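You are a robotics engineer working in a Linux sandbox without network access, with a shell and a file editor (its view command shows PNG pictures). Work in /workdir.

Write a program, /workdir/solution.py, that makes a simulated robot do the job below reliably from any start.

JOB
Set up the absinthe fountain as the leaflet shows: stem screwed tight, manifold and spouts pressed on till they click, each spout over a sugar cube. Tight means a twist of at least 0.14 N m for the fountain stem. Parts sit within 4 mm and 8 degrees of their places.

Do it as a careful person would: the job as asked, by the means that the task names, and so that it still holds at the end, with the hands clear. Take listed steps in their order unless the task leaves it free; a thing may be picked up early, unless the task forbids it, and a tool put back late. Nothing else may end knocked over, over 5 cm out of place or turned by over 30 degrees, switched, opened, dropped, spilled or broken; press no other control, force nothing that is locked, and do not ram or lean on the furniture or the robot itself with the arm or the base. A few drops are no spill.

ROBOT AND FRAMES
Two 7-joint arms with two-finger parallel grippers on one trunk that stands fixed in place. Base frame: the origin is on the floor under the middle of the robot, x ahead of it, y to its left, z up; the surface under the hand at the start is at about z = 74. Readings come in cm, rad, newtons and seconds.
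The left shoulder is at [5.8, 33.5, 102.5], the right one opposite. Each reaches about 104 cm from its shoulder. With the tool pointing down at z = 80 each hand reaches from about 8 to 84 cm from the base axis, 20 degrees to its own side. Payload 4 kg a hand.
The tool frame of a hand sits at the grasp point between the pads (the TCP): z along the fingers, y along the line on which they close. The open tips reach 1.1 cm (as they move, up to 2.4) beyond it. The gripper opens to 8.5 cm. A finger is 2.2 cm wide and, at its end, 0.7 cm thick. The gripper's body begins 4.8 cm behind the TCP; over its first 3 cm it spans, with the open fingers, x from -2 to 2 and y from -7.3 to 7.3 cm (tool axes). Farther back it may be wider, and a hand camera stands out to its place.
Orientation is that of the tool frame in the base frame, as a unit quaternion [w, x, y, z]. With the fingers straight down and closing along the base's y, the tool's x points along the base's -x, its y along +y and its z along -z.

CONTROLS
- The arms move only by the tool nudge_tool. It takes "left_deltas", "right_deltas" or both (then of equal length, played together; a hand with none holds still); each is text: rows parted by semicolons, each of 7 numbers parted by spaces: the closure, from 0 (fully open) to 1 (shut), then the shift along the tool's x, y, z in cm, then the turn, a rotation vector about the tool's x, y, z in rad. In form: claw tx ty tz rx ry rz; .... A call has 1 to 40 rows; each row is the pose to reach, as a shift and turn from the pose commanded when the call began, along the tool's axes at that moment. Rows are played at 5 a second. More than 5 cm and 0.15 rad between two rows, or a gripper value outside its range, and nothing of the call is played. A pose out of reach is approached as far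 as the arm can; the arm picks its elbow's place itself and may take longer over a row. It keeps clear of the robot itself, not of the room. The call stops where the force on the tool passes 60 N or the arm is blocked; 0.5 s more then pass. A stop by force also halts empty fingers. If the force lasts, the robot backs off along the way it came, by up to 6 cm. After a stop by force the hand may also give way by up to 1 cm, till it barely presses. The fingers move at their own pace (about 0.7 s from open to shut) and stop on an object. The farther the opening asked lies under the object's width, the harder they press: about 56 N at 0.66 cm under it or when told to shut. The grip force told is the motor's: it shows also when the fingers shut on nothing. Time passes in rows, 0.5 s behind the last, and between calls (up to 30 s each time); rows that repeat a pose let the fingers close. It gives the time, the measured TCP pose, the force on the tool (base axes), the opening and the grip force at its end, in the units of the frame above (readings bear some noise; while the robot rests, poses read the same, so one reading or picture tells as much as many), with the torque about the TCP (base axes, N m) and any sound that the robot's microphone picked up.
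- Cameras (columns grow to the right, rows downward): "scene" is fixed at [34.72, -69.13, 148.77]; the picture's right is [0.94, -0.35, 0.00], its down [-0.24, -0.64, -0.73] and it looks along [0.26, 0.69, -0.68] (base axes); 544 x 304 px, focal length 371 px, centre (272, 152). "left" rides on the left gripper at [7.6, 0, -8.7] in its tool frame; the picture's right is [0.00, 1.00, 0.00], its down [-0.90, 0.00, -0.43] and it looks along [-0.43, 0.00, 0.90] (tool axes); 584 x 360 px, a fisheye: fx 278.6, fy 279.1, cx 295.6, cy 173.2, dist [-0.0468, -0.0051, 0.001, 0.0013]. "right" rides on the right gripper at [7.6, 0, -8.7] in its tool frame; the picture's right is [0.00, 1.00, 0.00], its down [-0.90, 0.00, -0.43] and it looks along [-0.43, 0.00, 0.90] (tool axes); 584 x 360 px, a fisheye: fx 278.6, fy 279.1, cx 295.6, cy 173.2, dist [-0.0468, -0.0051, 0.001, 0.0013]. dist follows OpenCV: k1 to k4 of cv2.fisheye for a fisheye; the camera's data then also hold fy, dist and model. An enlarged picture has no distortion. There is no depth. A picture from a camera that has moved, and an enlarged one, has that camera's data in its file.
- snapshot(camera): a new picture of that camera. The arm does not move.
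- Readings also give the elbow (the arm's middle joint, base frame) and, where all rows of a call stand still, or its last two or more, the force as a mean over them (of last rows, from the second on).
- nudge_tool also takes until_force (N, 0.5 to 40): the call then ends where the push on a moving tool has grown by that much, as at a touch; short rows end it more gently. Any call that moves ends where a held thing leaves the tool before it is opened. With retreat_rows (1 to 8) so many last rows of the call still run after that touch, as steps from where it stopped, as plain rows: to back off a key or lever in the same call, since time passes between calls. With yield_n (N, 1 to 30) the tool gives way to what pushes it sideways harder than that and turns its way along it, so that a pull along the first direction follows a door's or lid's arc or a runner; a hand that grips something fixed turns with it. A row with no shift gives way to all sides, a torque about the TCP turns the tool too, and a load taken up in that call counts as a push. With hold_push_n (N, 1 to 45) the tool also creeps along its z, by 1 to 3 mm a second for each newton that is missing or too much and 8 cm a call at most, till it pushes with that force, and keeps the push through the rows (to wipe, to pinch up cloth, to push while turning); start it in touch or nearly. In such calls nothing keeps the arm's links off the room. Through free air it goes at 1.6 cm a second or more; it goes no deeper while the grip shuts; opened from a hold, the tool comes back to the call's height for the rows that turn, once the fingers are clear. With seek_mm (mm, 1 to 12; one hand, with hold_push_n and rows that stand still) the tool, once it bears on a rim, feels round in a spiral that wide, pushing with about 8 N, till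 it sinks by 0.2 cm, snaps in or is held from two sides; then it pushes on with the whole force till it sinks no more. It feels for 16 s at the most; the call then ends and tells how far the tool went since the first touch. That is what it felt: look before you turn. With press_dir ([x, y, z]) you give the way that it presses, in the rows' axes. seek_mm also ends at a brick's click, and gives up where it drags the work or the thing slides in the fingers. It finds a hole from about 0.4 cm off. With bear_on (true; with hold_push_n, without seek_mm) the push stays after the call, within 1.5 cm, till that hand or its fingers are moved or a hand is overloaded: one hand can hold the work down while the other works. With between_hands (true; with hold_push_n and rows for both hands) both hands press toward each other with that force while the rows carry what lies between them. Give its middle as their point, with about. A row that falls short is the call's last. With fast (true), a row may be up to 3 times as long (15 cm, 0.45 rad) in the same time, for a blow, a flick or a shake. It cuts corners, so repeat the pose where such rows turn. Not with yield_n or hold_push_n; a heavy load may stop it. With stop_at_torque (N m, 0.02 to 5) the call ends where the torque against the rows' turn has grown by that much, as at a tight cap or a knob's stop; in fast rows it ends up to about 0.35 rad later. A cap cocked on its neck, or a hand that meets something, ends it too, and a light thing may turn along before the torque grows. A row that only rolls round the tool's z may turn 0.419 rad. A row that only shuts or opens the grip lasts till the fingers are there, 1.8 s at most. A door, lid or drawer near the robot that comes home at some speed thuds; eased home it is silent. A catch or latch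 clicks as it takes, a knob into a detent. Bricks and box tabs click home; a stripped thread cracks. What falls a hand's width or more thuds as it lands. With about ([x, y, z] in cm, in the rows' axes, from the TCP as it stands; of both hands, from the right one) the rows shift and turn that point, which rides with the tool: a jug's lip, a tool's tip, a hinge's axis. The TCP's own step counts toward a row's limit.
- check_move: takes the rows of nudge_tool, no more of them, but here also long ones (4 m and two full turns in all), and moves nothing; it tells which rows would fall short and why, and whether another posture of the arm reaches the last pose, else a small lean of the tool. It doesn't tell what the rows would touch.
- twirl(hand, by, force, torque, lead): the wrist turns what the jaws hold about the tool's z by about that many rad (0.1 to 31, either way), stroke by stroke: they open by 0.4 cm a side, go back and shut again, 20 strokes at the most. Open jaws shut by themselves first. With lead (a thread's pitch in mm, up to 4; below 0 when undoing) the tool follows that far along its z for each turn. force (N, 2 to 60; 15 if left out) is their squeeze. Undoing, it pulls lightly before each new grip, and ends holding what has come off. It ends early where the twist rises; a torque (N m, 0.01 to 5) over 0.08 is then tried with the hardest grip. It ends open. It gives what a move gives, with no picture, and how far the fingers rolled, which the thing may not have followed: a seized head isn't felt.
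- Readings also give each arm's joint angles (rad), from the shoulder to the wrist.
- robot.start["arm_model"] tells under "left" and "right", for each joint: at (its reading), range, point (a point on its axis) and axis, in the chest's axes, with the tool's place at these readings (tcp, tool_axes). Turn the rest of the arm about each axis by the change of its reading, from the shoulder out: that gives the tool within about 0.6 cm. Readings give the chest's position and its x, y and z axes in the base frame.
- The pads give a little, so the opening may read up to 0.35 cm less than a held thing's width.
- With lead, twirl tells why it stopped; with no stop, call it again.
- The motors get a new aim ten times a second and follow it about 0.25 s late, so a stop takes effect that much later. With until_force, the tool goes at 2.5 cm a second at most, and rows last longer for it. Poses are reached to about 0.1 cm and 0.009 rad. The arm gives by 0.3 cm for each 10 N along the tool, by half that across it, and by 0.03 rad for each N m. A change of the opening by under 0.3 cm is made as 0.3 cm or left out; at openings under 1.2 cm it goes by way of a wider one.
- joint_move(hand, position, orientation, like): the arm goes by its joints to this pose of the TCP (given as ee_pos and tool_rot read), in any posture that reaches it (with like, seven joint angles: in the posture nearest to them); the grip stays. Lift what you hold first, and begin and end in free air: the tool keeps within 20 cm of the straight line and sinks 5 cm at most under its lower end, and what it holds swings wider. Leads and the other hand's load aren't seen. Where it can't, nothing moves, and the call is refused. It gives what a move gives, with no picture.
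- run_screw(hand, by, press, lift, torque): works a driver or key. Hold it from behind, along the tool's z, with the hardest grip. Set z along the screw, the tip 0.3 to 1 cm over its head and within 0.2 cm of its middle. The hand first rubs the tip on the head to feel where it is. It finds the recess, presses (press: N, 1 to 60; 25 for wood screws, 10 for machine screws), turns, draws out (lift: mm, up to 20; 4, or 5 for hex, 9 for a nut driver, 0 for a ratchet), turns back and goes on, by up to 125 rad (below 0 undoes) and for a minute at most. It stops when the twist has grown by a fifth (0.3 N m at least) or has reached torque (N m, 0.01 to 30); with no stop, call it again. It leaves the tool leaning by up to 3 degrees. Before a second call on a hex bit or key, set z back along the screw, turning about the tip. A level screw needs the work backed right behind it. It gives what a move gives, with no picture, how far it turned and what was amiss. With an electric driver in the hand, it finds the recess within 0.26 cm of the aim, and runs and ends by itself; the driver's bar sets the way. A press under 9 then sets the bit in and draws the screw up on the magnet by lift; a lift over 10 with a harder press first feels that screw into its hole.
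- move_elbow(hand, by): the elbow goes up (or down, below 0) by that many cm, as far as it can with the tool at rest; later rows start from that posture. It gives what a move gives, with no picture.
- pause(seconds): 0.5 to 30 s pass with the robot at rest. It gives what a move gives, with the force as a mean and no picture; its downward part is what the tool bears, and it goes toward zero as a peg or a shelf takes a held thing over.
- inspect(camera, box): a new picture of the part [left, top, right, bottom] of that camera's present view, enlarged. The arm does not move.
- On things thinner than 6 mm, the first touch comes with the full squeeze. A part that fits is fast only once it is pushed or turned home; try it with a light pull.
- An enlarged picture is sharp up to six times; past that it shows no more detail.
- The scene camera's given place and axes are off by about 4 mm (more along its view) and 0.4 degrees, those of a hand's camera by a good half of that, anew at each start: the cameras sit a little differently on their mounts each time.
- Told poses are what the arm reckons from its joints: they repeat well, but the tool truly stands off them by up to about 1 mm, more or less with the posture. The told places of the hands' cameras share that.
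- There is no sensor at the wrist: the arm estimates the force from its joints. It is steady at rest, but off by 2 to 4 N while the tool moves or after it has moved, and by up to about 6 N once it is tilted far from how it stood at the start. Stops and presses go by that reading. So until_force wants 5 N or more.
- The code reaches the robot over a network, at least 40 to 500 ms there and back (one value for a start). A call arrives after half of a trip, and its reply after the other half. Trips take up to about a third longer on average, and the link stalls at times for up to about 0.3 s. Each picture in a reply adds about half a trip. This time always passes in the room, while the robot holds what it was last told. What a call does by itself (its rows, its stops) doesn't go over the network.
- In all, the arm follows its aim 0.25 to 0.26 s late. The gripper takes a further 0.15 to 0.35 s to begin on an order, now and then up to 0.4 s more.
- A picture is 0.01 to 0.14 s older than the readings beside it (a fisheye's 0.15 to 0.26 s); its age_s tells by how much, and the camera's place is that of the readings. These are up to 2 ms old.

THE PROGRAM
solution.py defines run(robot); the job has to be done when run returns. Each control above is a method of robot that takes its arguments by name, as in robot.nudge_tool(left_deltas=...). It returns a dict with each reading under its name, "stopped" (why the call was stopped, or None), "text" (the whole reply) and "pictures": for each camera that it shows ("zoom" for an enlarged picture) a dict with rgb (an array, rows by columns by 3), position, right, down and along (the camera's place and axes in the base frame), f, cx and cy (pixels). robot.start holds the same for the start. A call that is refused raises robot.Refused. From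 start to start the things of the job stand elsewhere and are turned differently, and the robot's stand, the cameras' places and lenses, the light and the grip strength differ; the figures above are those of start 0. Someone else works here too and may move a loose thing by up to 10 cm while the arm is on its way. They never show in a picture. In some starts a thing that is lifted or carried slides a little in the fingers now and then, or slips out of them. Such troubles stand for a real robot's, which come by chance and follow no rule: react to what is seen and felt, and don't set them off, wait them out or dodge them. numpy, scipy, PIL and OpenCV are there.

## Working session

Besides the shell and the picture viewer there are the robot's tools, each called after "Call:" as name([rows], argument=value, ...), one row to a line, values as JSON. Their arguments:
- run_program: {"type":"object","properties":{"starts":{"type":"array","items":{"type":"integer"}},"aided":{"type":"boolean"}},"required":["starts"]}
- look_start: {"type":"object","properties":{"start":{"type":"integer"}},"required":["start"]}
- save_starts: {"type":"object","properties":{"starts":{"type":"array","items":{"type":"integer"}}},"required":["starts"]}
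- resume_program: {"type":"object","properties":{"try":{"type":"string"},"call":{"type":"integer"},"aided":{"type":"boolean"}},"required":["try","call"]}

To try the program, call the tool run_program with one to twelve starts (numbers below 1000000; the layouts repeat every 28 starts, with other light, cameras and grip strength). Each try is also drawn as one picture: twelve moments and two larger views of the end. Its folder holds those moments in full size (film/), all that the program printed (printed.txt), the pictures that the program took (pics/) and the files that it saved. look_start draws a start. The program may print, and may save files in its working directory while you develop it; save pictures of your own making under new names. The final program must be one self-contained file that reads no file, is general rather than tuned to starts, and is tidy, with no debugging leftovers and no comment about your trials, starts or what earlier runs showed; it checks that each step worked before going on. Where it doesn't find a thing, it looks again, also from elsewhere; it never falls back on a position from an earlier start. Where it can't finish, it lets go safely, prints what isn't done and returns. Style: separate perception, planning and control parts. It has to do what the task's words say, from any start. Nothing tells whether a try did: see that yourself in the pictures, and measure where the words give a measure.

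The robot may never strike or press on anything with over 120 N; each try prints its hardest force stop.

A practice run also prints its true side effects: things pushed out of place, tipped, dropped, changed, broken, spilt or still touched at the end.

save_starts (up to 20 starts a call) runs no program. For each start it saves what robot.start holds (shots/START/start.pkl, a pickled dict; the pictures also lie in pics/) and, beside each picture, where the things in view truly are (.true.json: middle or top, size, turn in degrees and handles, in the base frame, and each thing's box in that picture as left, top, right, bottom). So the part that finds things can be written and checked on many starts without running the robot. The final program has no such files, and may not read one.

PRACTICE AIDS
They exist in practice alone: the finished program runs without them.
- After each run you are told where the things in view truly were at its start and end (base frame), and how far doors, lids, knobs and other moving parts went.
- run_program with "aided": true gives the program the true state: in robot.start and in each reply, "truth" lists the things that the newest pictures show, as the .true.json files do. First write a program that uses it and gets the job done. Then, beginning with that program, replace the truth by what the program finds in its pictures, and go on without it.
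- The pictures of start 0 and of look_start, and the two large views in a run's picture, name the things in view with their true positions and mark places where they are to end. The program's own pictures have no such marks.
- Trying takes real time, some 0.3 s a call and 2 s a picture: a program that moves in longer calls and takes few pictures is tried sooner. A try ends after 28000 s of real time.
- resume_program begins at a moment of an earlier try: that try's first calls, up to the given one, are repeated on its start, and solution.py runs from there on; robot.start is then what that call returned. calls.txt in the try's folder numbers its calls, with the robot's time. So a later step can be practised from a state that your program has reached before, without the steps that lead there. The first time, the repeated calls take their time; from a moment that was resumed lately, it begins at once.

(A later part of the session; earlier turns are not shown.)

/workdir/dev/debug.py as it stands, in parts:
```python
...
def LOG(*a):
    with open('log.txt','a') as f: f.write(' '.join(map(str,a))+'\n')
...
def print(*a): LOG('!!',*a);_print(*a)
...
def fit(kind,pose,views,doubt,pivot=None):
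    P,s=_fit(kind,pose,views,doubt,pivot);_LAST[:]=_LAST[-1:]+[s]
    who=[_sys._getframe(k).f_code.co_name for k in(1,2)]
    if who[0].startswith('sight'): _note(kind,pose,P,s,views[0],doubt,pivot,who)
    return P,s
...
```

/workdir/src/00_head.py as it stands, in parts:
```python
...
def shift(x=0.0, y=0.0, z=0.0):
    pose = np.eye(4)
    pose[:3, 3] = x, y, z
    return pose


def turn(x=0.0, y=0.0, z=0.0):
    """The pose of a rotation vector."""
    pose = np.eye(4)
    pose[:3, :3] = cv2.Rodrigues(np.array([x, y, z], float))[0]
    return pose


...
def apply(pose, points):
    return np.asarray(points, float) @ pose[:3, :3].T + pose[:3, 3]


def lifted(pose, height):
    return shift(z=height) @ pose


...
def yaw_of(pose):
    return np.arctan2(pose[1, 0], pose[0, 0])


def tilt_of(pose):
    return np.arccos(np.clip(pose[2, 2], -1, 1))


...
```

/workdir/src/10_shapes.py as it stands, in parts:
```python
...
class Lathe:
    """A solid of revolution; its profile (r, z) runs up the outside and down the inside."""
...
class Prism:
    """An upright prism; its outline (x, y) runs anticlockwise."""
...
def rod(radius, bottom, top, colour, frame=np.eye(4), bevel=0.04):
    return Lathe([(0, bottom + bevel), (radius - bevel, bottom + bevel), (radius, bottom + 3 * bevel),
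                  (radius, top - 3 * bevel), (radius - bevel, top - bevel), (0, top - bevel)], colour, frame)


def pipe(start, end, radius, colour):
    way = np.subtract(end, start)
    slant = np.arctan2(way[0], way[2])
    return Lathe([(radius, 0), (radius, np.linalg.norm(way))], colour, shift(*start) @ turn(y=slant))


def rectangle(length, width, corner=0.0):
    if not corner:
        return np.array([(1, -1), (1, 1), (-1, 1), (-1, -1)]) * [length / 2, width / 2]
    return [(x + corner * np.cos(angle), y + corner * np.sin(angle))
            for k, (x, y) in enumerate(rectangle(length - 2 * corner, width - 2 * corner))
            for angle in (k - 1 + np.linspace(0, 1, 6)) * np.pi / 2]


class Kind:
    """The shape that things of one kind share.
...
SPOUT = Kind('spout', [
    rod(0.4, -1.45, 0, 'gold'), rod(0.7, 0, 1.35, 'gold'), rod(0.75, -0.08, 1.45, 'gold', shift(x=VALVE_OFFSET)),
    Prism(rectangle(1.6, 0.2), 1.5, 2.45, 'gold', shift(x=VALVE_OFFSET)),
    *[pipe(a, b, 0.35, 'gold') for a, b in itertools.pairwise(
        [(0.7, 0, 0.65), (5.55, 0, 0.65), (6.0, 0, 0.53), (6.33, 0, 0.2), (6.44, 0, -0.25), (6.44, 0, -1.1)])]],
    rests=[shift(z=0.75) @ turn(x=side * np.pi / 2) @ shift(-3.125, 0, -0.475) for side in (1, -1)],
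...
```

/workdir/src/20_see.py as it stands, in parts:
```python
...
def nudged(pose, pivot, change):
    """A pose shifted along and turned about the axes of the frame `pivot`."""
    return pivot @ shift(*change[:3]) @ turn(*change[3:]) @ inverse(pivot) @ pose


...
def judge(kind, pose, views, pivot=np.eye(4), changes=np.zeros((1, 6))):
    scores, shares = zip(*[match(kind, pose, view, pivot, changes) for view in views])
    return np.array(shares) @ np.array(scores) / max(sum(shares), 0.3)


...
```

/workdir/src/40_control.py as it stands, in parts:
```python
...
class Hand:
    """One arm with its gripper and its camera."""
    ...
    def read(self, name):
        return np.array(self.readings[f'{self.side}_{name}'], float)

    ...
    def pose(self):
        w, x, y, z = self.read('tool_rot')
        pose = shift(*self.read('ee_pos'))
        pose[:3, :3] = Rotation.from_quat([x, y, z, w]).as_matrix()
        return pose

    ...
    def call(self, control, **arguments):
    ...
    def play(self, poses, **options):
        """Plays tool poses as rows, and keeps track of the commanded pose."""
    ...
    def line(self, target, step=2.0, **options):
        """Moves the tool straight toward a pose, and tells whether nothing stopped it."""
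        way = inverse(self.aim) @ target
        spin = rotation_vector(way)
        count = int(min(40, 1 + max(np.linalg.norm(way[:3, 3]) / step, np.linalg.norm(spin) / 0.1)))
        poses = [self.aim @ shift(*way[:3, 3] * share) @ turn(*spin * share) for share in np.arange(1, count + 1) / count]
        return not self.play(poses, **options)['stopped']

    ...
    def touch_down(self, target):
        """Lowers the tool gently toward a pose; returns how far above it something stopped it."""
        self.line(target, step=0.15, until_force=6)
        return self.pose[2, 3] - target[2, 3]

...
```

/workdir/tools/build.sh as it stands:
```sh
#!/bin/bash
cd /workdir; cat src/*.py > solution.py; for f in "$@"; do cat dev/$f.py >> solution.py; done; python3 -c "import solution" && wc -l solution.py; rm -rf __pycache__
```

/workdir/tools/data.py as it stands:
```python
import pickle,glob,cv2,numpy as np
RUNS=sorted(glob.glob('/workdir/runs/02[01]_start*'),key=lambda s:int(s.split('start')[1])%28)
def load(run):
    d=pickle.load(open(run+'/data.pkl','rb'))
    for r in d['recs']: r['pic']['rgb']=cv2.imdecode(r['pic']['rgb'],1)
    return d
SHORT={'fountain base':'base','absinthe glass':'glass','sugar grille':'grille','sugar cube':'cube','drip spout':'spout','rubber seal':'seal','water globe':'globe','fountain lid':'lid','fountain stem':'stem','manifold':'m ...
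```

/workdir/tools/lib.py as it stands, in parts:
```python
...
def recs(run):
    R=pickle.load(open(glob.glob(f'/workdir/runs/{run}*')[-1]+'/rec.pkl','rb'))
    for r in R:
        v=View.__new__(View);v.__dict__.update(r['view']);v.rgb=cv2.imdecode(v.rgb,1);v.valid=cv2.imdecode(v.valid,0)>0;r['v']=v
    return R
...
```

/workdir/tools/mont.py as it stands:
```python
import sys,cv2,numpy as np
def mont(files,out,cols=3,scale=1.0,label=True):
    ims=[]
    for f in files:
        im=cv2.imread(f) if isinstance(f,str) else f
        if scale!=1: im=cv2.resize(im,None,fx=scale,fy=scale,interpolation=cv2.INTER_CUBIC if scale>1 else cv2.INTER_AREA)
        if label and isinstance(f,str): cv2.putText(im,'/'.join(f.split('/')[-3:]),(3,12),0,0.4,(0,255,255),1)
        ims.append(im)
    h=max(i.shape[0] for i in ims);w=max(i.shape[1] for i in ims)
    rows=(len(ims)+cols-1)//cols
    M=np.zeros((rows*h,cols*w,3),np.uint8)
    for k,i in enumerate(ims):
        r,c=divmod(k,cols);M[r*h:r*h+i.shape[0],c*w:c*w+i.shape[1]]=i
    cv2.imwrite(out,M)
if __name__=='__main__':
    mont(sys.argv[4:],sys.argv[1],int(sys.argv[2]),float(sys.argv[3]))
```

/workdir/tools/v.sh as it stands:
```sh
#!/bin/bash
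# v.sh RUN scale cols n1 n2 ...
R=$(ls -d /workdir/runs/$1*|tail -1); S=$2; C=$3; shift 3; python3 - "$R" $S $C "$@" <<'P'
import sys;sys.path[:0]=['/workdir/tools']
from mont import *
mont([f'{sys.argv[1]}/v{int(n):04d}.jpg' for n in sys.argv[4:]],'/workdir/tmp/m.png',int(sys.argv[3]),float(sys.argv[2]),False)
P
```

View /workdir/tmp/m.png

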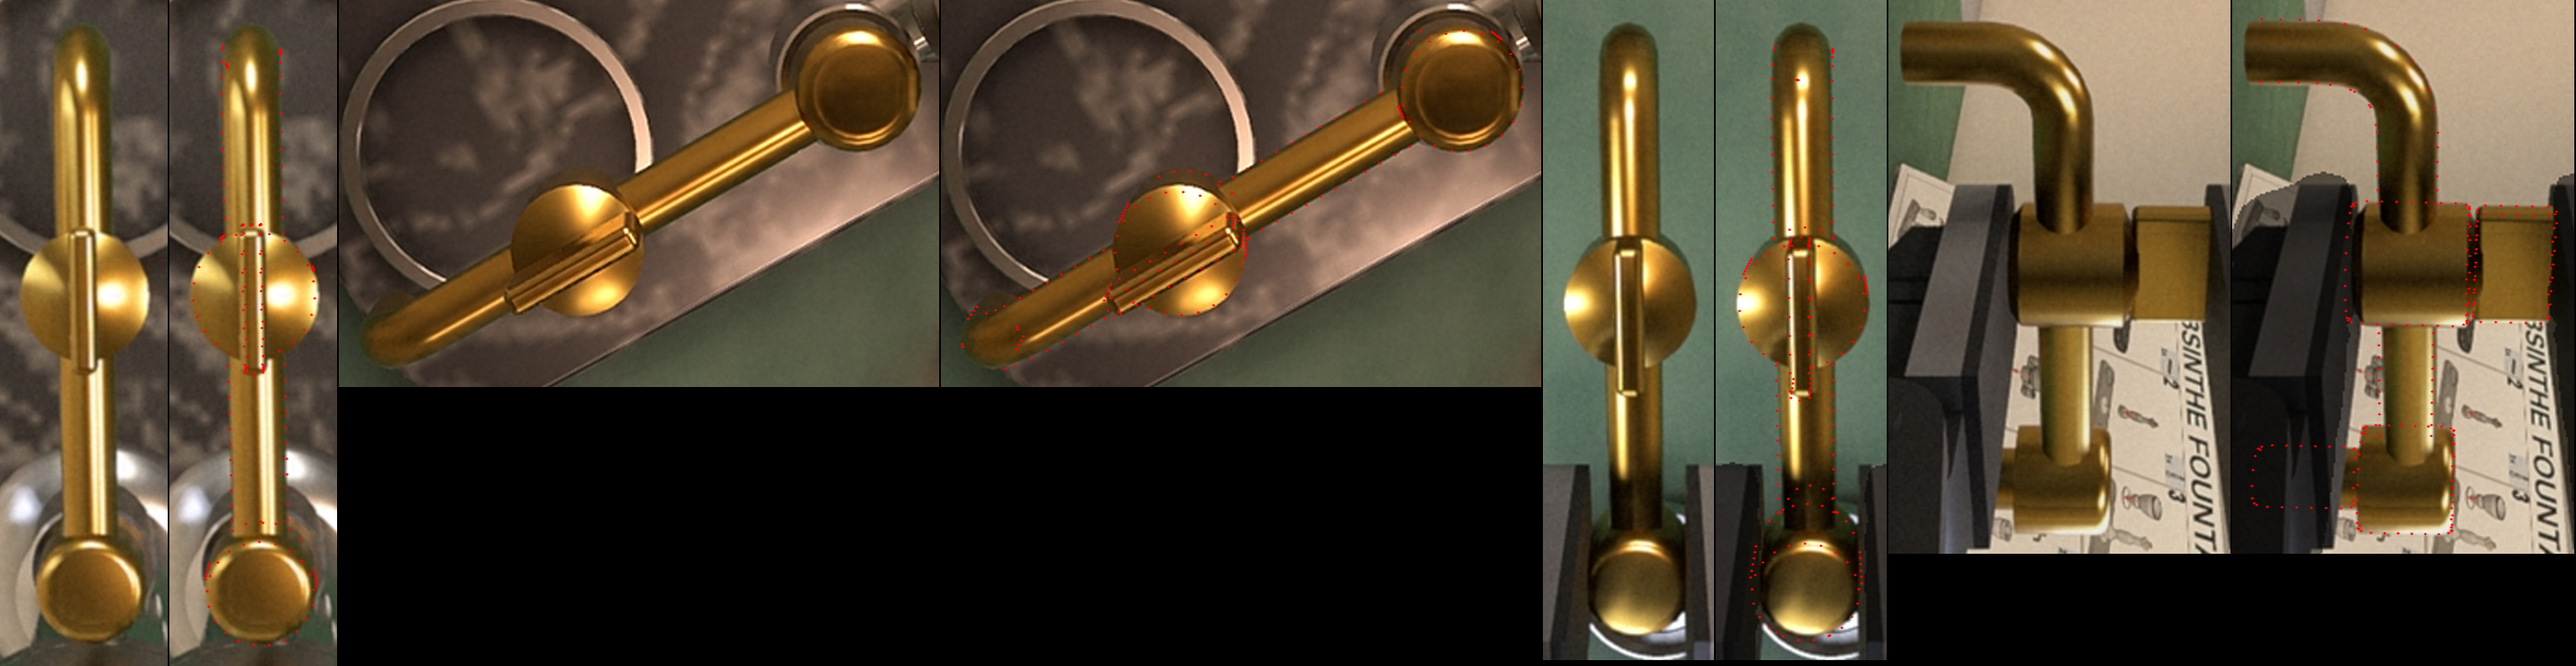

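```bash
cd /workdir; cat > tmp/sp2.py <<'E'
exec(open('tools/lib.py').read())
def make(p):
    pr,hr,ht,hb,vr,vb,vt,vx,tl,tt,tz,nx,br,tip,pz=[p[k] for k in 'pr hr ht hb vr vb vt vx tl tt tz nx br tip pz'.split()]
    arc=[(nx-br+br*np.sin(a),0,pz-br+br*np.cos(a)) for a in np.linspace(0,np.pi/2,4)]
    ball=Lathe([(pr*np.sin(a),-pr*np.cos(a)) for a in np.linspace(0,np.pi,7)],'gold',shift(*arc[-1])@turn(x=np.pi/2))
    return Kind('spout',[rod(0.4,-1.45,0,'gold'),
      Lathe([(0,0.04),(hr,0.04),(hr,ht-hb),(hr-hb*p['hk'],ht),(0,ht)],'gold'),
      Lathe([(0,vb),(vr,vb),(vr,vt),(0,vt+0.08)],'gold',shift(x=vx)),
      Prism(rectangle(tl,tt),1.45,tz,'gold',shift(x=vx)),ball,
      *[pipe(a,b,pr,'gold') for a,b in itertools.pairwise([(0.7,0,pz),*arc,(nx,0,tip)])]],rests=SPOUT.rests,period=2*np.pi)
p=dict(pr=.31,hr=.68,ht=1.3,hb=.12,hk=1.0,vr=.73,vb=0.0,vt=1.35,vx=3.62,tl=1.55,tt=.24,tz=2.42,nx=6.44,br=.9,tip=-1.1,pz=.65)
data=[]
for s in (29,2,5,11):
    for r in recs(f'024_start{s}'):
        if r['kind']!='spout' or r['s']<0.45: continue
        if r['who'][1]=='verify':
            P=shift(*r['P'][:2,3],r['pose'][2,3]-0.02)@turn(z=yaw_of(r['P']));P=fit(SPOUT,P,[r['v']],[.15,.15,0,0,0,.02])[0];data.append([r['v'],P,2.0])
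        elif r['who']==['sight','pick'] and tilt_of(r['P'])>1: data.append([r['v'],r['P'],1.0])
print(len(data))
rng=np.random.default_rng(0);CH=rng.normal(size=(150,6))*[.02,.02,0,0,0,.004];CH[0]=0
def total(k,upd=False):
    t=0
    for d in data:
        v,P,w=d;pv=shift(*apply(P,SPOUT.middle));sc=judge(k,P,[v],pv,CH);t+=w*np.sort(sc)[-4:].mean()
        if upd: d[1]=nudged(P,pv,CH[sc.argmax()])
    return t/sum(d[2] for d in data)
if __name__=='__main__':
    print('old',total(SPOUT));t0=time.time()
    for it in range(4):
        total(make(p),True);best=total(make(p))
        for key in p:
            for d in (-1,1):
                while True:
                    q=dict(p);q[key]=round(p[key]+d*(0.02 if key in('pr','hr','vr','tt') else 0.3 if key=='hk' else 0.04),3);s=total(make(q))
                    if s>best+0.0007: best,p=s,q
                    else: break
        print(round(best,3),p,round(time.time()-t0),flush=True)
E
timeout 560 python3 tmp/sp2.py
```

```text
25
old 0.638806430543562
0.692 {'pr': 0.33, 'hr': 0.68, 'ht': 1.26, 'hb': 0.12, 'hk': 0.7, 'vr': 0.75, 'vb': 0.0, 'vt': 1.35, 'vx': 3.62, 'tl': 1.51, 'tt': 0.24, 'tz': 2.42, 'nx': 6.44, 'br': 0.9, 'tip': -1.1, 'pz': 0.65} 19
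0.698 {'pr': 0.33, 'hr': 0.68, 'ht': 1.26, 'hb': 0.12, 'hk': 0.7, 'vr': 0.75, 'vb': 0.0, 'vt': 1.35, 'vx': 3.62, 'tl': 1.51, 'tt': 0.24, 'tz': 2.42, 'nx': 6.44, 'br': 0.82, 'tip': -1.1, 'pz': 0.65} 35
0.702 {'pr': 0.33, 'hr': 0.68, 'ht': 1.26, 'hb': 0.12, 'hk': 0.7, 'vr': 0.75, 'vb': 0.0, 'vt': 1.35, 'vx': 3.62, 'tl': 1.51, 'tt': 0.24, 'tz': 2.42, 'nx': 6.4, 'br': 0.78, 'tip': -1.1, 'pz': 0.65} 50
0.702 {'pr': 0.33, 'hr': 0.68, 'ht': 1.26, 'hb': 0.12, 'hk': 0.7, 'vr': 0.75, 'vb': 0.0, 'vt': 1.35, 'vx': 3.62, 'tl': 1.51, 'tt': 0.24, 'tz': 2.42, 'nx': 6.4, 'br': 0.78, 'tip': -1.1, 'pz': 0.65} 65
```

```bash
cd /workdir; tools/cl.py 024_start5 seal 14 ALL | head -34; echo; tools/cl.py 024_start2 seal 9 'plan|!!|sight|pick|uf6|left the' | head -40
```

```text
== plan seal 64.1 -30.7 75.5 R1.6 w1.3 tilt 30 > R3.6 w1.3 tilt 30 final 70.6 15.0 89.4
275 r  p 33.00 -46.00 106.05 F 0.9 -1.4 1.7 g2.27/0.1 
276 l  p 33.01 45.98 105.99 F 2.0 -0.6 1.5 g2.81/0.0 
277 r  p 59.27 -32.43 85.34 F 1.6 -0.5 -0.3 g2.27/0.0 
278 pick/ seal .88(.37) mv .04 .26 .00 .0 t.0 |d .27 -.04 .00 t0 z74.0
279 r  p 60.94 -32.15 82.57 F 0.6 1.3 1.1 g2.27/0.0 
280 r uf9 p 63.26 -32.17 78.40 F 3.3 0.7 -0.4 g2.27/0.0 
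281 pick/betw seal .88(.85) mv -.00 .01 .00 .0 t.0 |d .27 -.03 .00 t0 z74.0
282 r  p 63.24 -32.16 78.43 F 2.0 0.0 -0.5 g1.27/27.4 
283 pick/betw seal .79(.55) mv .06 .01 .00 .0 t.0 |d .23 -.02 .00 t1 z74.0
284 r  p 63.22 -32.22 84.44 F 3.3 0.8 0.0 g1.27/27.5 
285 r  p 63.20 -32.34 88.46 F 2.3 0.8 -1.0 g1.27/26.9 
286 r  p 66.16 9.32 103.79 F 1.8 0.7 1.0 g1.27/27.5 
287 r  p 66.17 9.38 99.78 F 1.3 0.6 1.8 g1.27/27.5 
== plan seal 40.0 -0.0 75.5 L0.0 w1.3 tilt 0 > L3.3 w1.3 tilt 0 final 70.9 15.0 89.4
381 l  p 33.01 45.99 106.00 F 1.2 -1.4 0.6 g2.32/0.0 
382 r  p 50.13 -41.18 102.86 F 3.3 -0.4 0.5 g2.35/0.1 
383 r  p 33.01 -46.04 106.03 F 1.6 -0.2 -0.4 g2.35/0.0 
384 l  p 38.76 -1.22 86.65 F -0.3 2.0 0.5 g2.32/0.1 
385 pick/ seal .78(.34) mv -.37 -.11 .00 .0 t.0 |d -.07 -.01 .00 t0 z74.0
386 l  p 38.40 -1.35 83.47 F 1.0 0.5 1.0 g2.32/0.0 
387 l uf9 p 38.38 -1.31 78.62 F 1.3 -0.7 1.9 g2.32/0.2 
388 pick/betw seal .77(.76) mv -.00 .00 .00 .0 t.0 |d -.07 -.01 .00 t0 z74.0
389 l  p 38.40 -1.31 78.67 F 1.2 -0.4 1.7 g1.11/24.4 
390 pick/betw seal .73(.65) mv -.01 .03 .00 .0 t.0 |d -.08 -.08 .00 t0 z74.0
391 l  p 38.42 -1.33 84.67 F 0.6 0.2 -0.2 g1.11/23.2 
392 l  p 38.46 -1.19 88.66 F 0.4 -0.8 -1.3 g1.11/23.5 
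393 l  p 69.25 21.40 103.97 F 0.8 -1.2 -0.4 g1.11/23.4 
== plan seal 40.0 0.0 75.5 L0.8 w1.3 tilt 15 > L2.7 w1.3 tilt 15 final 70.6 15.0 89.4
486 l  p 38.82 -1.13 86.66 F 1.0 -1.2 -0.4 g2.32/0.1 
487 l  p 36.95 0.56 86.35 F -0.7 -0.3 0.0 g2.32/0.1 
488 pick/ seal .83(.26) mv .46 .38 .00 .0 t.0 |d -.04 -.02 .00 t0 z74.0
489 l  p 37.96 0.38 83.15 F -0.6 0.4 0.6 g2.32/0.0 
490 l uf9 p 38.84 -0.54 78.59 F 1.2 0.8 2.3 g2.32/0.1 

== plan seal 50.1 -17.8 75.5 L0.0 w1.3 tilt 0 > L1.8 w1.3 tilt 0 final 46.8 18.4 89.4
281 pick/ seal .87(.41) mv -.13 -.15 .00 .0 t.0 |d .10 -.05 .00 t0 z74.0
284 pick/betw seal .85(.58) mv -.03 .05 .00 .0 t.0 |d .06 -.00 .00 t0 z74.0
286 pick/betw seal .78(.48) mv .14 -.01 .00 .0 t.0 |d .01 -.01 .00 t0 z74.0
290 sight_/ mani .63(.51) mv .07 .04 .00 1.4 t.0 |d .03 .10 .05 t0 z86.8
294 l uf6 p 46.07 16.67 96.51 F 1.0 0.0 -0.7 g1.09/24.6 UNTIL
298 l uf6 p 45.94 16.71 96.53 F 1.9 0.9 0.4 g1.09/24.4 UNTIL
302 l uf6 p 46.14 16.62 96.53 F 0.0 0.4 1.0 g1.09/24.4 UNTIL
306 l uf6 p 45.94 16.80 96.52 F 0.4 1.7 0.8 g1.09/24.5 UNTIL
== plan seal 40.0 0.0 75.5 R0.0 w1.3 tilt 0 > R2.3 w1.3 tilt 0 final 46.8 18.4 89.4
385 pick/ seal .00(.00) mv -.13 -.04 .00 .0 t.0
!! Setback: the seal is not where it was.
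== plan seal 32.2 -1.7 75.5 L0.4 w1.3 tilt 0 > L2.3 w1.3 tilt 0 final 46.8 18.4 89.4
402 pick/ seal .44(.36) mv -.33 -.20 .00 .0 t.0
405 pick/betw seal .31(.28) mv .05 .06 .00 .0 t.0 |d .11 -.40 .30 t180 z73.7
!! Setback: the left fingers did not close on the seal.
== plan seal 32.4 -1.5 75.5 R0.4 w1.3 tilt 0 > R2.7 w1.3 tilt 0 final 46.8 18.4 89.4
425 pick/ seal .44(.39) mv -.10 .15 .00 .0 t.0 |d .54 .08 .00 t180 z74.0
428 pick/betw seal .33(.29) mv -.05 .01 .00 .0 t.0 |d .49 .08 .20 t180 z73.8
430 pick/betw seal .43(.25) mv .58 -.03 .00 .0 t.0 |d .47 .06 -.10 t177 z74.0
434 sight_/ mani .61(.36) mv .22 -.17 .00 .3 t.0 |d .25 -.08 .05 t0 z86.8
438 r uf6 p 46.12 17.19 96.44 F 1.3 -0.5 1.5 g0.76/4.4 UNTIL
442 r uf6 p 45.78 17.31 96.46 F 0.7 0.0 0.8 g0.76/5.2 UNTIL
446 r uf6 p 45.65 17.36 96.40 F 1.8 -1.4 0.3 g0.76/5.1 UNTIL
450 r uf6 p 45.45 17.52 96.61 F 2.3 0.1 1.1 g0.76/4.8 UNTIL
== plan seal 40.0 -0.0 75.5 R0.8 w1.3 tilt 15 > R2.7 w1.3 tilt 15 final 47.0 18.2 89.4
528 pick/ seal .53(.14) mv .75 .23 .00 .0 t.0 |d .15 -.07 .00 t180 z74.0
531 pick/betw seal .42(.39) mv .25 .25 .00 .0 t.0 |d .41 .18 .00 t180 z74.0
533 pick/betw seal .45(.31) mv .29 -.36 .00 .0 t.0 |d .49 -.08 -.10 t177 z74.0
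537 sight_/ mani .63(.43) mv -.02 .10 .00 .2 t.0 |d .23 .02 .05 t0 z86.8
!! Setback: the seal slipped out of the right hand.
== plan seal 47.2 6.1 75.5 L0.8 w1.3 tilt 15 > L2.7 w1.3 tilt 15 final 47.0 18.3 89.4
556 pick/ seal .47(.25) mv -.41 -.38 .00 .0 t.0 |d -.04 .05 .00 t180 z74.0
559 pick/betw seal .46(.37) mv .16 -.31 .00 .0 t.0 |d .13 -.26 .00 t180 z74.0
!! Setback: the left fingers did not close on the seal.
!! Not done: a seal is not in its place.
!! Not done: a globe is not in its place.
!! Not done: a lid is not in its place.
```

```bash
cd /workdir; tools/cl.py 024_start5 seal 8 'plan|insert|uf6' | head -16; grep -n -E "TROUBLE|left the tool" runs/024_start{2,11}/log.txt | cut -c1-200; tools/v.sh 024_start5 0.6 4 283 290 294 298 ; cp tmp/m.png tmp/m1.png; tools/v.sh 024_start2 0.6 4 292 296 402 425; python3 -c "
import cv2,numpy as np
a=cv2.imread('/workdir/tmp/m1.png');b=cv2.imread('/workdir/tmp/m.png');w=min(a.shape[1],b.shape[1]);cv2.imwrite('/workdir/tmp/m.png',np.vstack([a[:,:w],b[:,:w]]))"
```

```text
== plan seal 64.1 -30.7 75.5 R1.6 w1.3 tilt 30 > R3.6 w1.3 tilt 30 final 70.6 15.0 89.4
290 insert/held seal .88(.48 .72/.88) mv .07 -.07 .16 1.9 t2.0 |d .29 .05 .13 t1 z95.3
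292 r uf6 p 71.22 13.18 95.91 F 1.7 1.0 4.0 g1.27/26.3 UNTIL
294 insert/held seal .89(.73 .89/.89) mv -.02 .01 -.01 .0 t.3 |d .30 .02 .09 t2 z92.3
296 r uf6 p 71.19 13.18 96.24 F 1.9 0.5 3.1 g1.24/25.9 UNTIL
298 insert/held seal .90(.80 .86/.90) mv .00 .05 -.05 1.2 t1.5 |d .31 .09 .08 t2 z92.2
300 r uf6 p 71.32 13.22 96.38 F 0.2 0.2 3.6 g1.24/26.3 UNTIL
302 insert/held seal .88(.79 .88/.89) mv -.01 -.01 -.01 .0 t.3 |d .23 .07 .06 t2 z92.1
== plan seal 40.0 -0.0 75.5 L0.0 w1.3 tilt 0 > L3.3 w1.3 tilt 0 final 70.9 15.0 89.4
397 insert/held seal .79(.44 .60/.79) mv .07 -.02 -.21 .5 t.3 |d -.10 -.01 -.08 t0 z95.3
399 l uf6 p 68.87 15.24 96.16 F 0.7 -0.9 2.6 g1.11/23.4 UNTIL
401 insert/held seal .78(.48 .71/.78) mv .00 .05 .09 .1 t.3 |d -.01 -.02 -.17 t1 z92.6
403 l uf6 p 68.90 15.26 96.14 F -0.9 -0.7 2.0 g1.11/22.9 UNTIL
405 insert/held seal .79(.49 .67/.79) mv -.06 .04 -.16 .3 t.3 |d -.03 -.04 -.13 t1 z92.6
407 l uf6 p 68.85 15.06 96.50 F -0.1 -2.5 1.6 g1.11/23.3 UNTIL
409 insert/held seal .79(.46 .65/.79) mv .06 -.06 .16 .1 t.0 |d -.07 -.00 -.14 t0 z92.7
runs/024_start2/log.txt:121:#135 406.6 l nudge  p=46.84 18.35 96.48 F=-0.2 -0.1 0.7 g=3.75/0.1 stopped in row 2 (left hand): the held thing left the tool; the commanded pose is now the measured one
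runs/024_start2/log.txt:534:#540 r nudge_tool TROUBLE the seal slipped out of the right hand
runs/024_start11/log.txt:132:#146 473.3 l nudge  p=60.05 5.25 97.76 F=-1.1 -0.7 1.1 g=3.78/0.1 stopped in row 3 (left hand): the held thing left the tool; the commanded pose is now the measured one
runs/024_start11/log.txt:206:#218 r joint_move TROUBLE the spout slipped out of the right hand
runs/024_start11/log.txt:207:#218 636.2 r joint  p=49.04 -25.59 86.38 F=1.5 1.8 -1.6 g=1.57/0.0 stopped (right hand): the held thing left the tool; the commanded pose is now the measured one
runs/024_start11/log.txt:361:#371 r joint_move TROUBLE the seal slipped out of the right hand
runs/024_start11/log.txt:362:#371 916.9 r joint  p=37.54 -0.94 84.84 F=2.1 1.2 0.1 g=0.58/0.0 stopped (right hand): the held thing left the tool; the commanded pose is now the measured one[ WARN:0@0.007] global loadsave.cpp:275 findDecoder imread_('/workdir/runs/024_start29/v0292.jpg'): can't open/read file: check file path/integrity
Traceback (most recent call last):
  File "<stdin>", line 3, in <module>
  File "/workdir/tools/mont.py", line 6, in mont
    if scale!=1: im=cv2.resize(im,None,fx=scale,fy=scale,interpolation=cv2.INTER_CUBIC if scale>1 else cv2.INTER_AREA)
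                    ~~~~~~~~~~^^^^^^^^^^^^^^^^^^^^^^^^^^^^^^^^^^^^^^^^^^^^^^^^^^^^^^^^^^^^^^^^^^^^^^^^^^^^^^^^^^^^^^^^
cv2.error: OpenCV(4.12.0) /io/opencv/modules/imgproc/src/resize.cpp:4208: error: (-215:Assertion failed) !ssize.empty() in function 'resize'
```

View /workdir/tmp/m.png

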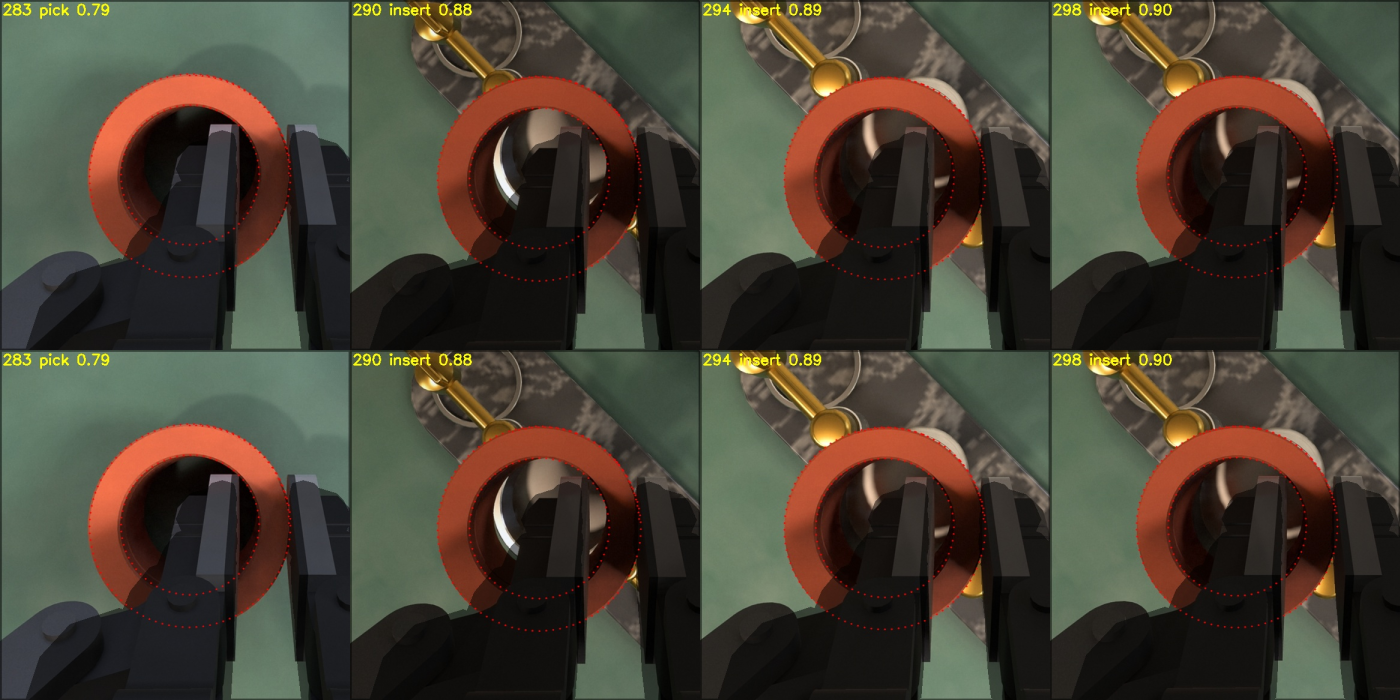

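```bash
cd /workdir; sed -i 's#runs/$1\*#runs/$1#' tools/v.sh; for s in 2 29 11; do echo "-- $s"; tools/cl.py 024_start$s seal 21 'plan|uf6' | head -44 | awk '/plan/{printf "\n%s\n",$0;next}{printf "%s,%s:%s  ",$5,$6,$7}'; echo; done; sed -n '/^#37[0-9] /p;/^#38[0-5] /p' runs/024_start2/log.txt | cut -c1-190; sed -n '/^#36[4-9] /p;/^#37[0-2] /p' runs/024_start11/log.txt | cut -c1-190
```

```text
-- 2

== plan seal 50.1 -17.8 75.5 L0.0 w1.3 tilt 0 > L1.8 w1.3 tilt 0 final 46.8 18.4 89.4
46.07,16.67:96.51  45.94,16.71:96.53  46.14,16.62:96.53  45.94,16.80:96.52  46.16,16.81:96.52  45.93,16.86:96.53  45.95,16.61:96.53  46.06,16.70:96.48  46.36,16.60:96.54  45.76,16.79:96.56  46.28,16.79:96.52  45.87,16.99:96.54  45.77,16.74:96.55  46.22,16.50:96.55  46.20,16.93:96.52  45.98,17.03:96.55  45.85,16.55:96.55  46.09,16.51:96.52  46.12,16.94:96.55  45.94,16.52:96.56  
== plan seal 40.0 0.0 75.5 R0.0 w1.3 tilt 0 > R2.3 w1.3 tilt 0 final 46.8 18.4 89.4

== plan seal 32.2 -1.7 75.5 L0.4 w1.3 tilt 0 > L2.3 w1.3 tilt 0 final 46.8 18.4 89.4

== plan seal 32.4 -1.5 75.5 R0.4 w1.3 tilt 0 > R2.7 w1.3 tilt 0 final 46.8 18.4 89.4
46.12,17.19:96.44  45.78,17.31:96.46  45.65,17.36:96.40  45.45,17.52:96.61  45.69,17.46:96.47  45.44,17.63:96.40  45.48,17.21:96.38  45.76,17.20:96.36  45.96,17.17:96.30  45.50,17.36:96.30  46.00,17.31:96.30  45.28,17.65:96.45  44.99,17.59:96.40  45.42,17.36:96.43  45.57,17.62:96.36  45.33,17.89:96.38  45.14,17.39:96.35  45.41,17.23:96.37  45.34,17.74:96.41  45.18,17.25:96.38  
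-- 29

== plan seal 39.9 -8.6 75.5 R0.0 w1.3 tilt 0 > R1.9 w1.3 tilt 0 final 54.4 6.9 89.4
55.22,5.26:95.75  55.16,5.37:95.67  55.31,5.28:96.48  55.11,5.25:96.53  55.13,5.37:96.49  55.19,5.30:95.84  55.11,5.13:96.54  55.41,5.15:96.54  55.43,5.43:96.50  55.03,5.16:96.54  55.31,5.46:96.51  55.00,5.29:96.50  55.00,4.97:96.53  55.42,5.31:96.51  55.29,5.50:96.48  55.03,5.45:96.51  55.14,4.99:96.54  55.45,5.16:96.52  55.00,5.47:96.52  55.38,5.05:96.55  
== plan seal 40.0 -0.0 75.5 L0.0 w1.3 tilt 0 > L1.8 w1.3 tilt 0 final 54.2 6.8 89.4
53.49,5.36:96.54  53.49,5.30:96.51  53.57,5.24:96.52  53.47,5.47:96.52  53.57,5.33:96.51  53.50,5.43:96.49  53.31,5.28:96.54  53.49,5.22:96.53  53.71,5.20:96.52  53.32,5.53:96.55  53.68,5.35:96.51  53.30,5.59:96.54  53.25,5.40:96.53  53.64,5.15:96.51  53.67,5.54:96.52  53.51,5.57:96.50  53.22,5.30:96.54  53.45,5.09:96.53  53.55,5.61:96.52  53.34,5.18:96.55  
== plan seal 40.0 0.0 75.5 L0.4 w1.3 tilt 0 > L2.2 w1.3 tilt 0 final 54.5 6.9 89.4
53.36,5.38:96.53  
-- 11

== plan seal 54.1 -40.8 75.5 R0.0 w1.3 tilt 0 > R2.5 w1.3 tilt 0 final 59.9 5.0 89.4
58.79,3.73:96.49  58.75,3.80:96.13  58.74,3.56:96.49  58.77,3.81:96.50  58.83,3.78:96.50  58.76,3.83:96.48  58.65,3.63:96.51  58.73,3.62:96.49  58.94,3.57:96.49  58.55,3.86:96.52  58.97,3.67:96.49  58.73,4.01:96.53  58.46,3.79:96.51  58.80,3.51:96.48  58.97,3.81:96.50  58.84,4.01:96.50  58.45,3.69:96.51  58.63,3.51:96.50  58.92,3.97:96.51  58.55,3.48:96.51  
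== plan seal 36.9 0.6 75.5 L0.0 w1.3 tilt 0 > L1.9 w1.3 tilt 0 final 59.9 5.0 89.4
59.07,3.37:96.46  59.18,3.44:96.41  59.25,3.38:96.46  59.07,3.45:96.46  59.27,3.49:96.43  59.21,3.63:96.48  58.98,3.29:96.47  59.23,3.32:96.48  59.30,3.23:96.48  59.00,3.59:96.46  59.44,3.43:96.48  59.01,3.72:96.49  58.96,3.42:96.48  59.21,3.23:96.47  59.36,3.54:96.44  59.30,3.57:96.45  58.85,3.46:96.49  59.24,3.16:96.49  59.27,3.63:96.50  59.03,3.25:96.49  
== plan seal 36.0 0.0 75.5 L0.4 w1.3 tilt 0 > L2.3 w1.3 tilt 0 final 60.1 5.0 89.4

== plan seal 50.0 45.3 75.5 L0.8 w1.3 tilt 15 > L2.7 w1.3 tilt 15 final 60.1 5.0 89.4

#370 822.5 l nudge until_force=6 p=45.94 16.52 96.56 F=0.7 -0.2 0.3 g=1.09/24.2 stopped in row 8 (left hand): UNTIL
#371 823.2 l nudge  p=45.90 16.53 97.23 F=-0.9 1.3 -0.4 g=1.09/24.6 
#372 824.9 r nudge  p=33.00 -45.96 106.01 F=1.7 -0.3 -1.2 g=8.51/0.0 
#373 826.0 l nudge  p=45.91 16.54 103.31 F=0.7 1.1 -1.9 g=1.09/24.2 
#374 827.4 l joint  p=44.29 6.90 98.07 F=1.2 0.0 0.1 g=1.09/24.5 
#375 829.2 l joint  p=38.70 -1.28 84.81 F=2.7 -0.7 -0.8 g=1.09/24.5 
#376    put_down/sight_held seal s=0.82 (was 0.70 0.82/0.83) moved -0.02 0.01 -0.00 0.0deg c=39.98 -0.02 81.49 tilt=0.3 yaw=135.2 | TRUE d=-0.02 0.08 -0.11 tilt=0 yaw=-146.0 z=[80.1, 83.1]
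#377 830.9 l nudge  p=38.67 -1.23 79.73 F=1.4 0.0 0.1 g=1.09/24.3 
#378 833.0 l nudge until_force=6 p=38.71 -1.27 78.71 F=1.2 0.4 1.6 g=1.09/24.1 
#379 834.2 l nudge  p=38.72 -1.27 78.68 F=1.2 -0.6 2.3 g=2.27/0.1 
#380 835.7 l nudge  p=38.75 -1.14 86.62 F=0.9 0.3 -1.1 g=2.27/0.0 
#381 837.6 r nudge  p=33.00 -45.96 106.02 F=1.4 -0.3 -0.8 g=2.32/0.0 
#382 842.4 l joint  p=45.22 25.95 105.75 F=1.3 0.3 0.0 g=2.27/0.0 
#383 847.0 l joint  p=33.00 45.93 106.02 F=3.1 -0.7 -0.5 g=2.27/0.0 
#384 855.4 r joint  p=41.21 -1.27 86.69 F=2.4 -1.1 -0.1 g=2.32/0.1 
#385    pick/sight seal s=0.00 (was 0.00) moved -0.13 -0.04 0.00 0.0deg c=39.87 -0.04 75.50 tilt=0.0 yaw=-135.0
#364    insert/sight_held seal s=0.78 (was 0.58 0.78/0.80) moved -0.01 0.05 -0.00 0.0deg c=59.99 5.19 93.88 tilt=0.4 yaw=135.3 | TRUE d=-0.11 -0.01 -0.02 tilt=1 yaw=-7.0 z=[92.3, 95.4]
#365 904.1 r nudge  p=58.49 3.45 97.03 F=1.4 2.1 -0.4 g=1.09/22.8 
#366 906.5 r nudge until_force=6 p=58.55 3.48 96.51 F=1.2 3.1 1.9 g=1.09/22.6 stopped in row 7 (right hand): UNTIL
#367 907.5 r nudge  p=58.54 3.48 97.04 F=-0.3 1.9 -1.3 g=1.09/23.3 
#368 909.2 l nudge  p=33.03 45.98 106.01 F=0.6 -3.0 0.2 g=8.51/0.1 
#369 910.6 r nudge  p=58.48 3.48 103.02 F=0.7 3.3 -0.5 g=1.09/23.0 
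#370 913.8 r joint  p=50.59 4.25 97.16 F=1.6 3.8 -0.4 g=1.09/22.3 
#371 r joint_move TROUBLE the seal slipped out of the right hand
#371 916.9 r joint  p=37.54 -0.94 84.84 F=2.1 1.2 0.1 g=0.58/0.0 stopped (right hand): the held thing left the tool; the commanded pose is now the measured one
#372 917.9 l nudge  p=33.03 45.98 106.01 F=1.3 -2.7 0.1 g=8.51/0.0 
```

```bash
cd /workdir; grep -n -E "^==|^!!|pick/sight seal" runs/024_start11/log.txt | tail -17 | cut -c1-170; N=$(grep -E "pick/sight seal s=0.0" runs/024_start11/log.txt | head -1 | cut -d' ' -f1 | tr -d '#'); python3 - <<E
import sys;sys.path[:0]=['tools']
from mont import mont
mont(['runs/024_start2/v0376.jpg','runs/024_start2/v0385.jpg','runs/024_start2/v0402.jpg','runs/024_start11/v%04d.jpg'%${N:-364}],'tmp/m.png',4,0.55,False)
E
sed -n '/^#38[5-9] /p;/^#39[0-9] /p' runs/024_start2/log.txt | grep -v sight | cut -c1-150 | head -12; grep -E "^#29[1-4] " runs/024_start2/log.txt | cut -c1-200
```

```text
469:!! Setback: the seal does not go into its place.
479:== plan seal 36.0 0.0 75.5 L0.4 w1.3 tilt 0 > L2.3 w1.3 tilt 0 final 60.1 5.0 89.4
482:#490    pick/sight seal s=0.17 (was 0.12) moved -0.23 0.84 0.00 0.0deg c=35.77 0.84 75.50 tilt=0.0 yaw=135.0 | TRUE d=-0.63 0.24 -8.10 tilt=2 yaw=86.0 z=[82.0, 85.2]
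483:!! Setback: the seal is not where it was.
493:== found seal []
500:== found seal []
515:== found seal []
533:== found seal []
548:== found seal [('50.0 45.3 75.5', 0)]
549:!! Setback: a seal had to be looked for again.
552:== plan seal 50.0 45.3 75.5 L0.8 w1.3 tilt 15 > L2.7 w1.3 tilt 15 final 60.1 5.0 89.4
556:#603    pick/sight seal s=0.91 (was 0.45) moved -0.07 -0.12 0.00 0.0deg c=49.88 45.23 75.50 tilt=0.0 yaw=-165.0 | TRUE d=0.08 0.13 0.00 tilt=0 yaw=-127.0 z=[74.0, 77.
648:!! Setback: the seal does not go into its place.
658:!! Not done: a seal is not in its place.
659:!! Not done: a globe is not in its place.
660:!! Not done: a lid is not in its place.
661:== real 1857 calls 703
#386 857.2 l nudge  p=32.96 46.02 106.02 F=2.9 -0.9 -0.8 g=8.48/0.2 
#387 859.0 r nudge  p=41.22 -1.25 86.63 F=1.7 -1.3 -0.4 g=8.51/0.1 
#388 860.6 r joint  p=45.24 -3.62 103.54 F=1.7 -2.3 -1.8 g=8.51/0.0 
#390 869.6 r joint  p=33.02 -45.98 106.00 F=1.8 -1.4 -2.0 g=8.51/0.2 
#391 878.3 l joint  p=34.99 13.32 103.45 F=1.0 -1.1 0.3 g=8.48/0.1 
#393 887.1 l joint  p=33.00 45.96 105.95 F=2.5 0.0 -1.0 g=8.48/0.1 
#394 895.1 r joint  p=33.84 -4.31 103.52 F=0.8 -1.2 -1.3 g=8.51/0.0 
#396 896.8 r joint  p=35.01 -13.41 103.51 F=1.8 0.7 -2.1 g=8.51/0.1 
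#398 901.3 l nudge  p=32.97 46.01 105.97 F=2.5 1.1 -1.4 g=2.32/0.1 
#399 910.0 r joint  p=32.98 -46.01 105.98 F=1.7 0.9 -2.2 g=8.51/0.1 
#291 740.9 l nudge  p=46.05 16.77 100.11 F=2.0 1.0 -0.4 g=1.09/24.3 
#292    insert/sight_held seal s=0.80 (was 0.61 0.68/0.80) moved -0.03 0.07 -0.13 0.2deg c=46.83 18.48 96.79 tilt=0.5 yaw=155.5 | TRUE d=0.03 0.08 -0.11 tilt=0 yaw=-126.0 z=[95.4, 98.4]
#293 742.4 l nudge  p=46.01 16.70 97.24 F=0.5 0.9 0.9 g=1.09/24.3 
#294 744.9 l nudge until_force=6 p=46.07 16.67 96.51 F=1.0 0.0 -0.7 g=1.09/24.6 stopped in row 9 (left hand): UNTIL
```

View /workdir/tmp/m.png

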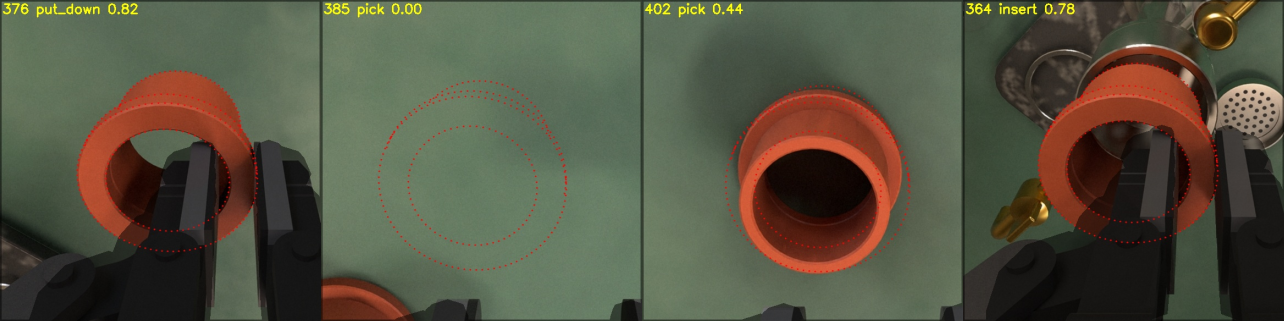

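```bash
cd /workdir; sed -n '/^#48[3-9] /p;/^#49[0-5] /p' runs/024_start11/log.txt | cut -c1-170; tools/v.sh 024_start11 0.9 2 483 490 2>/dev/null || tools/v.sh 024_start11 0.9 1 490
```

```text
#483    put_down/sight_held seal s=0.84 (was 0.72 0.84/0.84) moved 0.00 0.03 -0.00 0.0deg c=36.04 0.05 81.50 tilt=0.1 yaw=135.0 | TRUE d=0.04 0.05 -0.10 tilt=0 yaw=86.0 z
#484 1123.7 l nudge  p=34.72 -1.36 79.71 F=-1.2 -1.8 -0.4 g=1.09/25.5 
#485 1126.2 l nudge until_force=6 p=34.71 -1.34 78.64 F=-1.0 -2.0 3.3 g=1.09/24.9 
#486 1127.6 l nudge  p=34.71 -1.38 78.61 F=1.0 -1.9 2.5 g=2.27/0.1 
#487 1129.5 l nudge  p=34.75 -1.03 86.59 F=1.1 -1.2 0.1 g=2.27/0.1 
#488 1130.9 l nudge  p=34.75 -1.03 86.54 F=1.1 -1.2 0.2 g=2.27/0.0 
#489 1132.3 l joint  p=34.78 -1.22 86.66 F=0.7 -0.8 0.8 g=2.27/0.2 
#490    pick/sight seal s=0.17 (was 0.12) moved -0.23 0.84 0.00 0.0deg c=35.77 0.84 75.50 tilt=0.0 yaw=135.0 | TRUE d=-0.63 0.24 -8.10 tilt=2 yaw=86.0 z=[82.0, 85.2]
#491 1134.8 l nudge  p=34.78 -1.21 86.67 F=0.7 -1.0 0.9 g=8.51/0.0 
#492 1135.8 r nudge  p=33.02 -46.00 105.98 F=0.4 2.4 0.5 g=8.51/0.1 
#493 1144.9 l joint  p=33.02 45.96 105.99 F=0.2 -0.7 -1.2 g=8.51/0.0 
#494 1154.2 r joint  p=41.41 -3.76 103.55 F=-0.3 2.7 0.1 g=8.51/0.1 
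```

View /workdir/tmp/m.png

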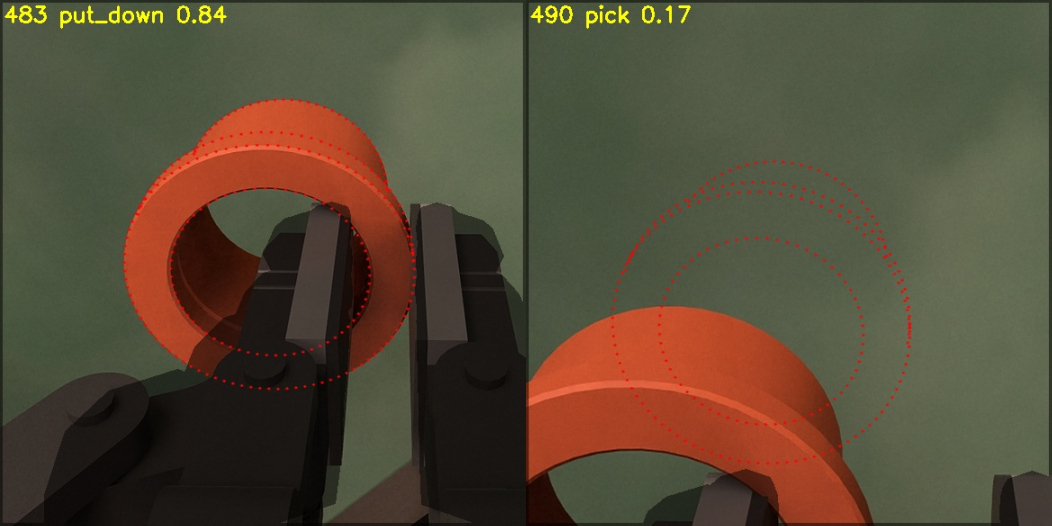

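```bash
cd /workdir
cat > dev/e1.py <<'E'

def T(h,name='rubber seal'):
    r=h.call('snapshot',camera=h.side)
    return [(t['name'][-5:],t['centre'],t['tilt'],t['foot_top_z']) for t in r['truth'] if t['name'] in(name,'fountain base')]
def run(robot):
    rd=dict(robot.start);h=Hand(robot,'left',rd);h.claw=1-0.7/8.5
    P=h.pose;P[:3,3]=46.01,16.70,97.0
    LOG('==',T(h))
    for x,y in((0,0),(.15,0),(0,-.15),(-.2,.15),(-.1,-.1)):
        h.line(shift(x,y)@P,step=.3)
        h.touch_down(shift(x,y,-1.5)@P)
        h.play([h.aim]*3,hold_push_n=10,seek_mm=3);h.aim=h.pose
        LOG('== seek',x,y,T(h))
        h.line(lifted(h.aim,97.1-h.aim[2,3]),step=.3)
    for x,y in((.15,0),(0,-.15),(-.2,.15)):
        h.line(shift(x,y)@P,step=.3)
        h.touch_down(shift(x,y,-1.5)@P)
        A=h.aim
        for a0 in range(0,40,8):
            A=lifted(A,h.pose[2,3]-A[2,3]-0.1)
            h.play([shift(*(0.007*k*np.array([np.cos(k*.8),np.sin(k*.8)])))@A for k in range(a0+1,a0+9)],hold_push_n=7)
            if h.pose[2,3]<96.1: break
        h.aim=h.pose
        LOG('== spiral',x,y,T(h))
        h.line(lifted(h.aim,97.1-h.aim[2,3]),step=.3)
E
tools/build.sh debug e1
```

```text
1851 solution.py
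```

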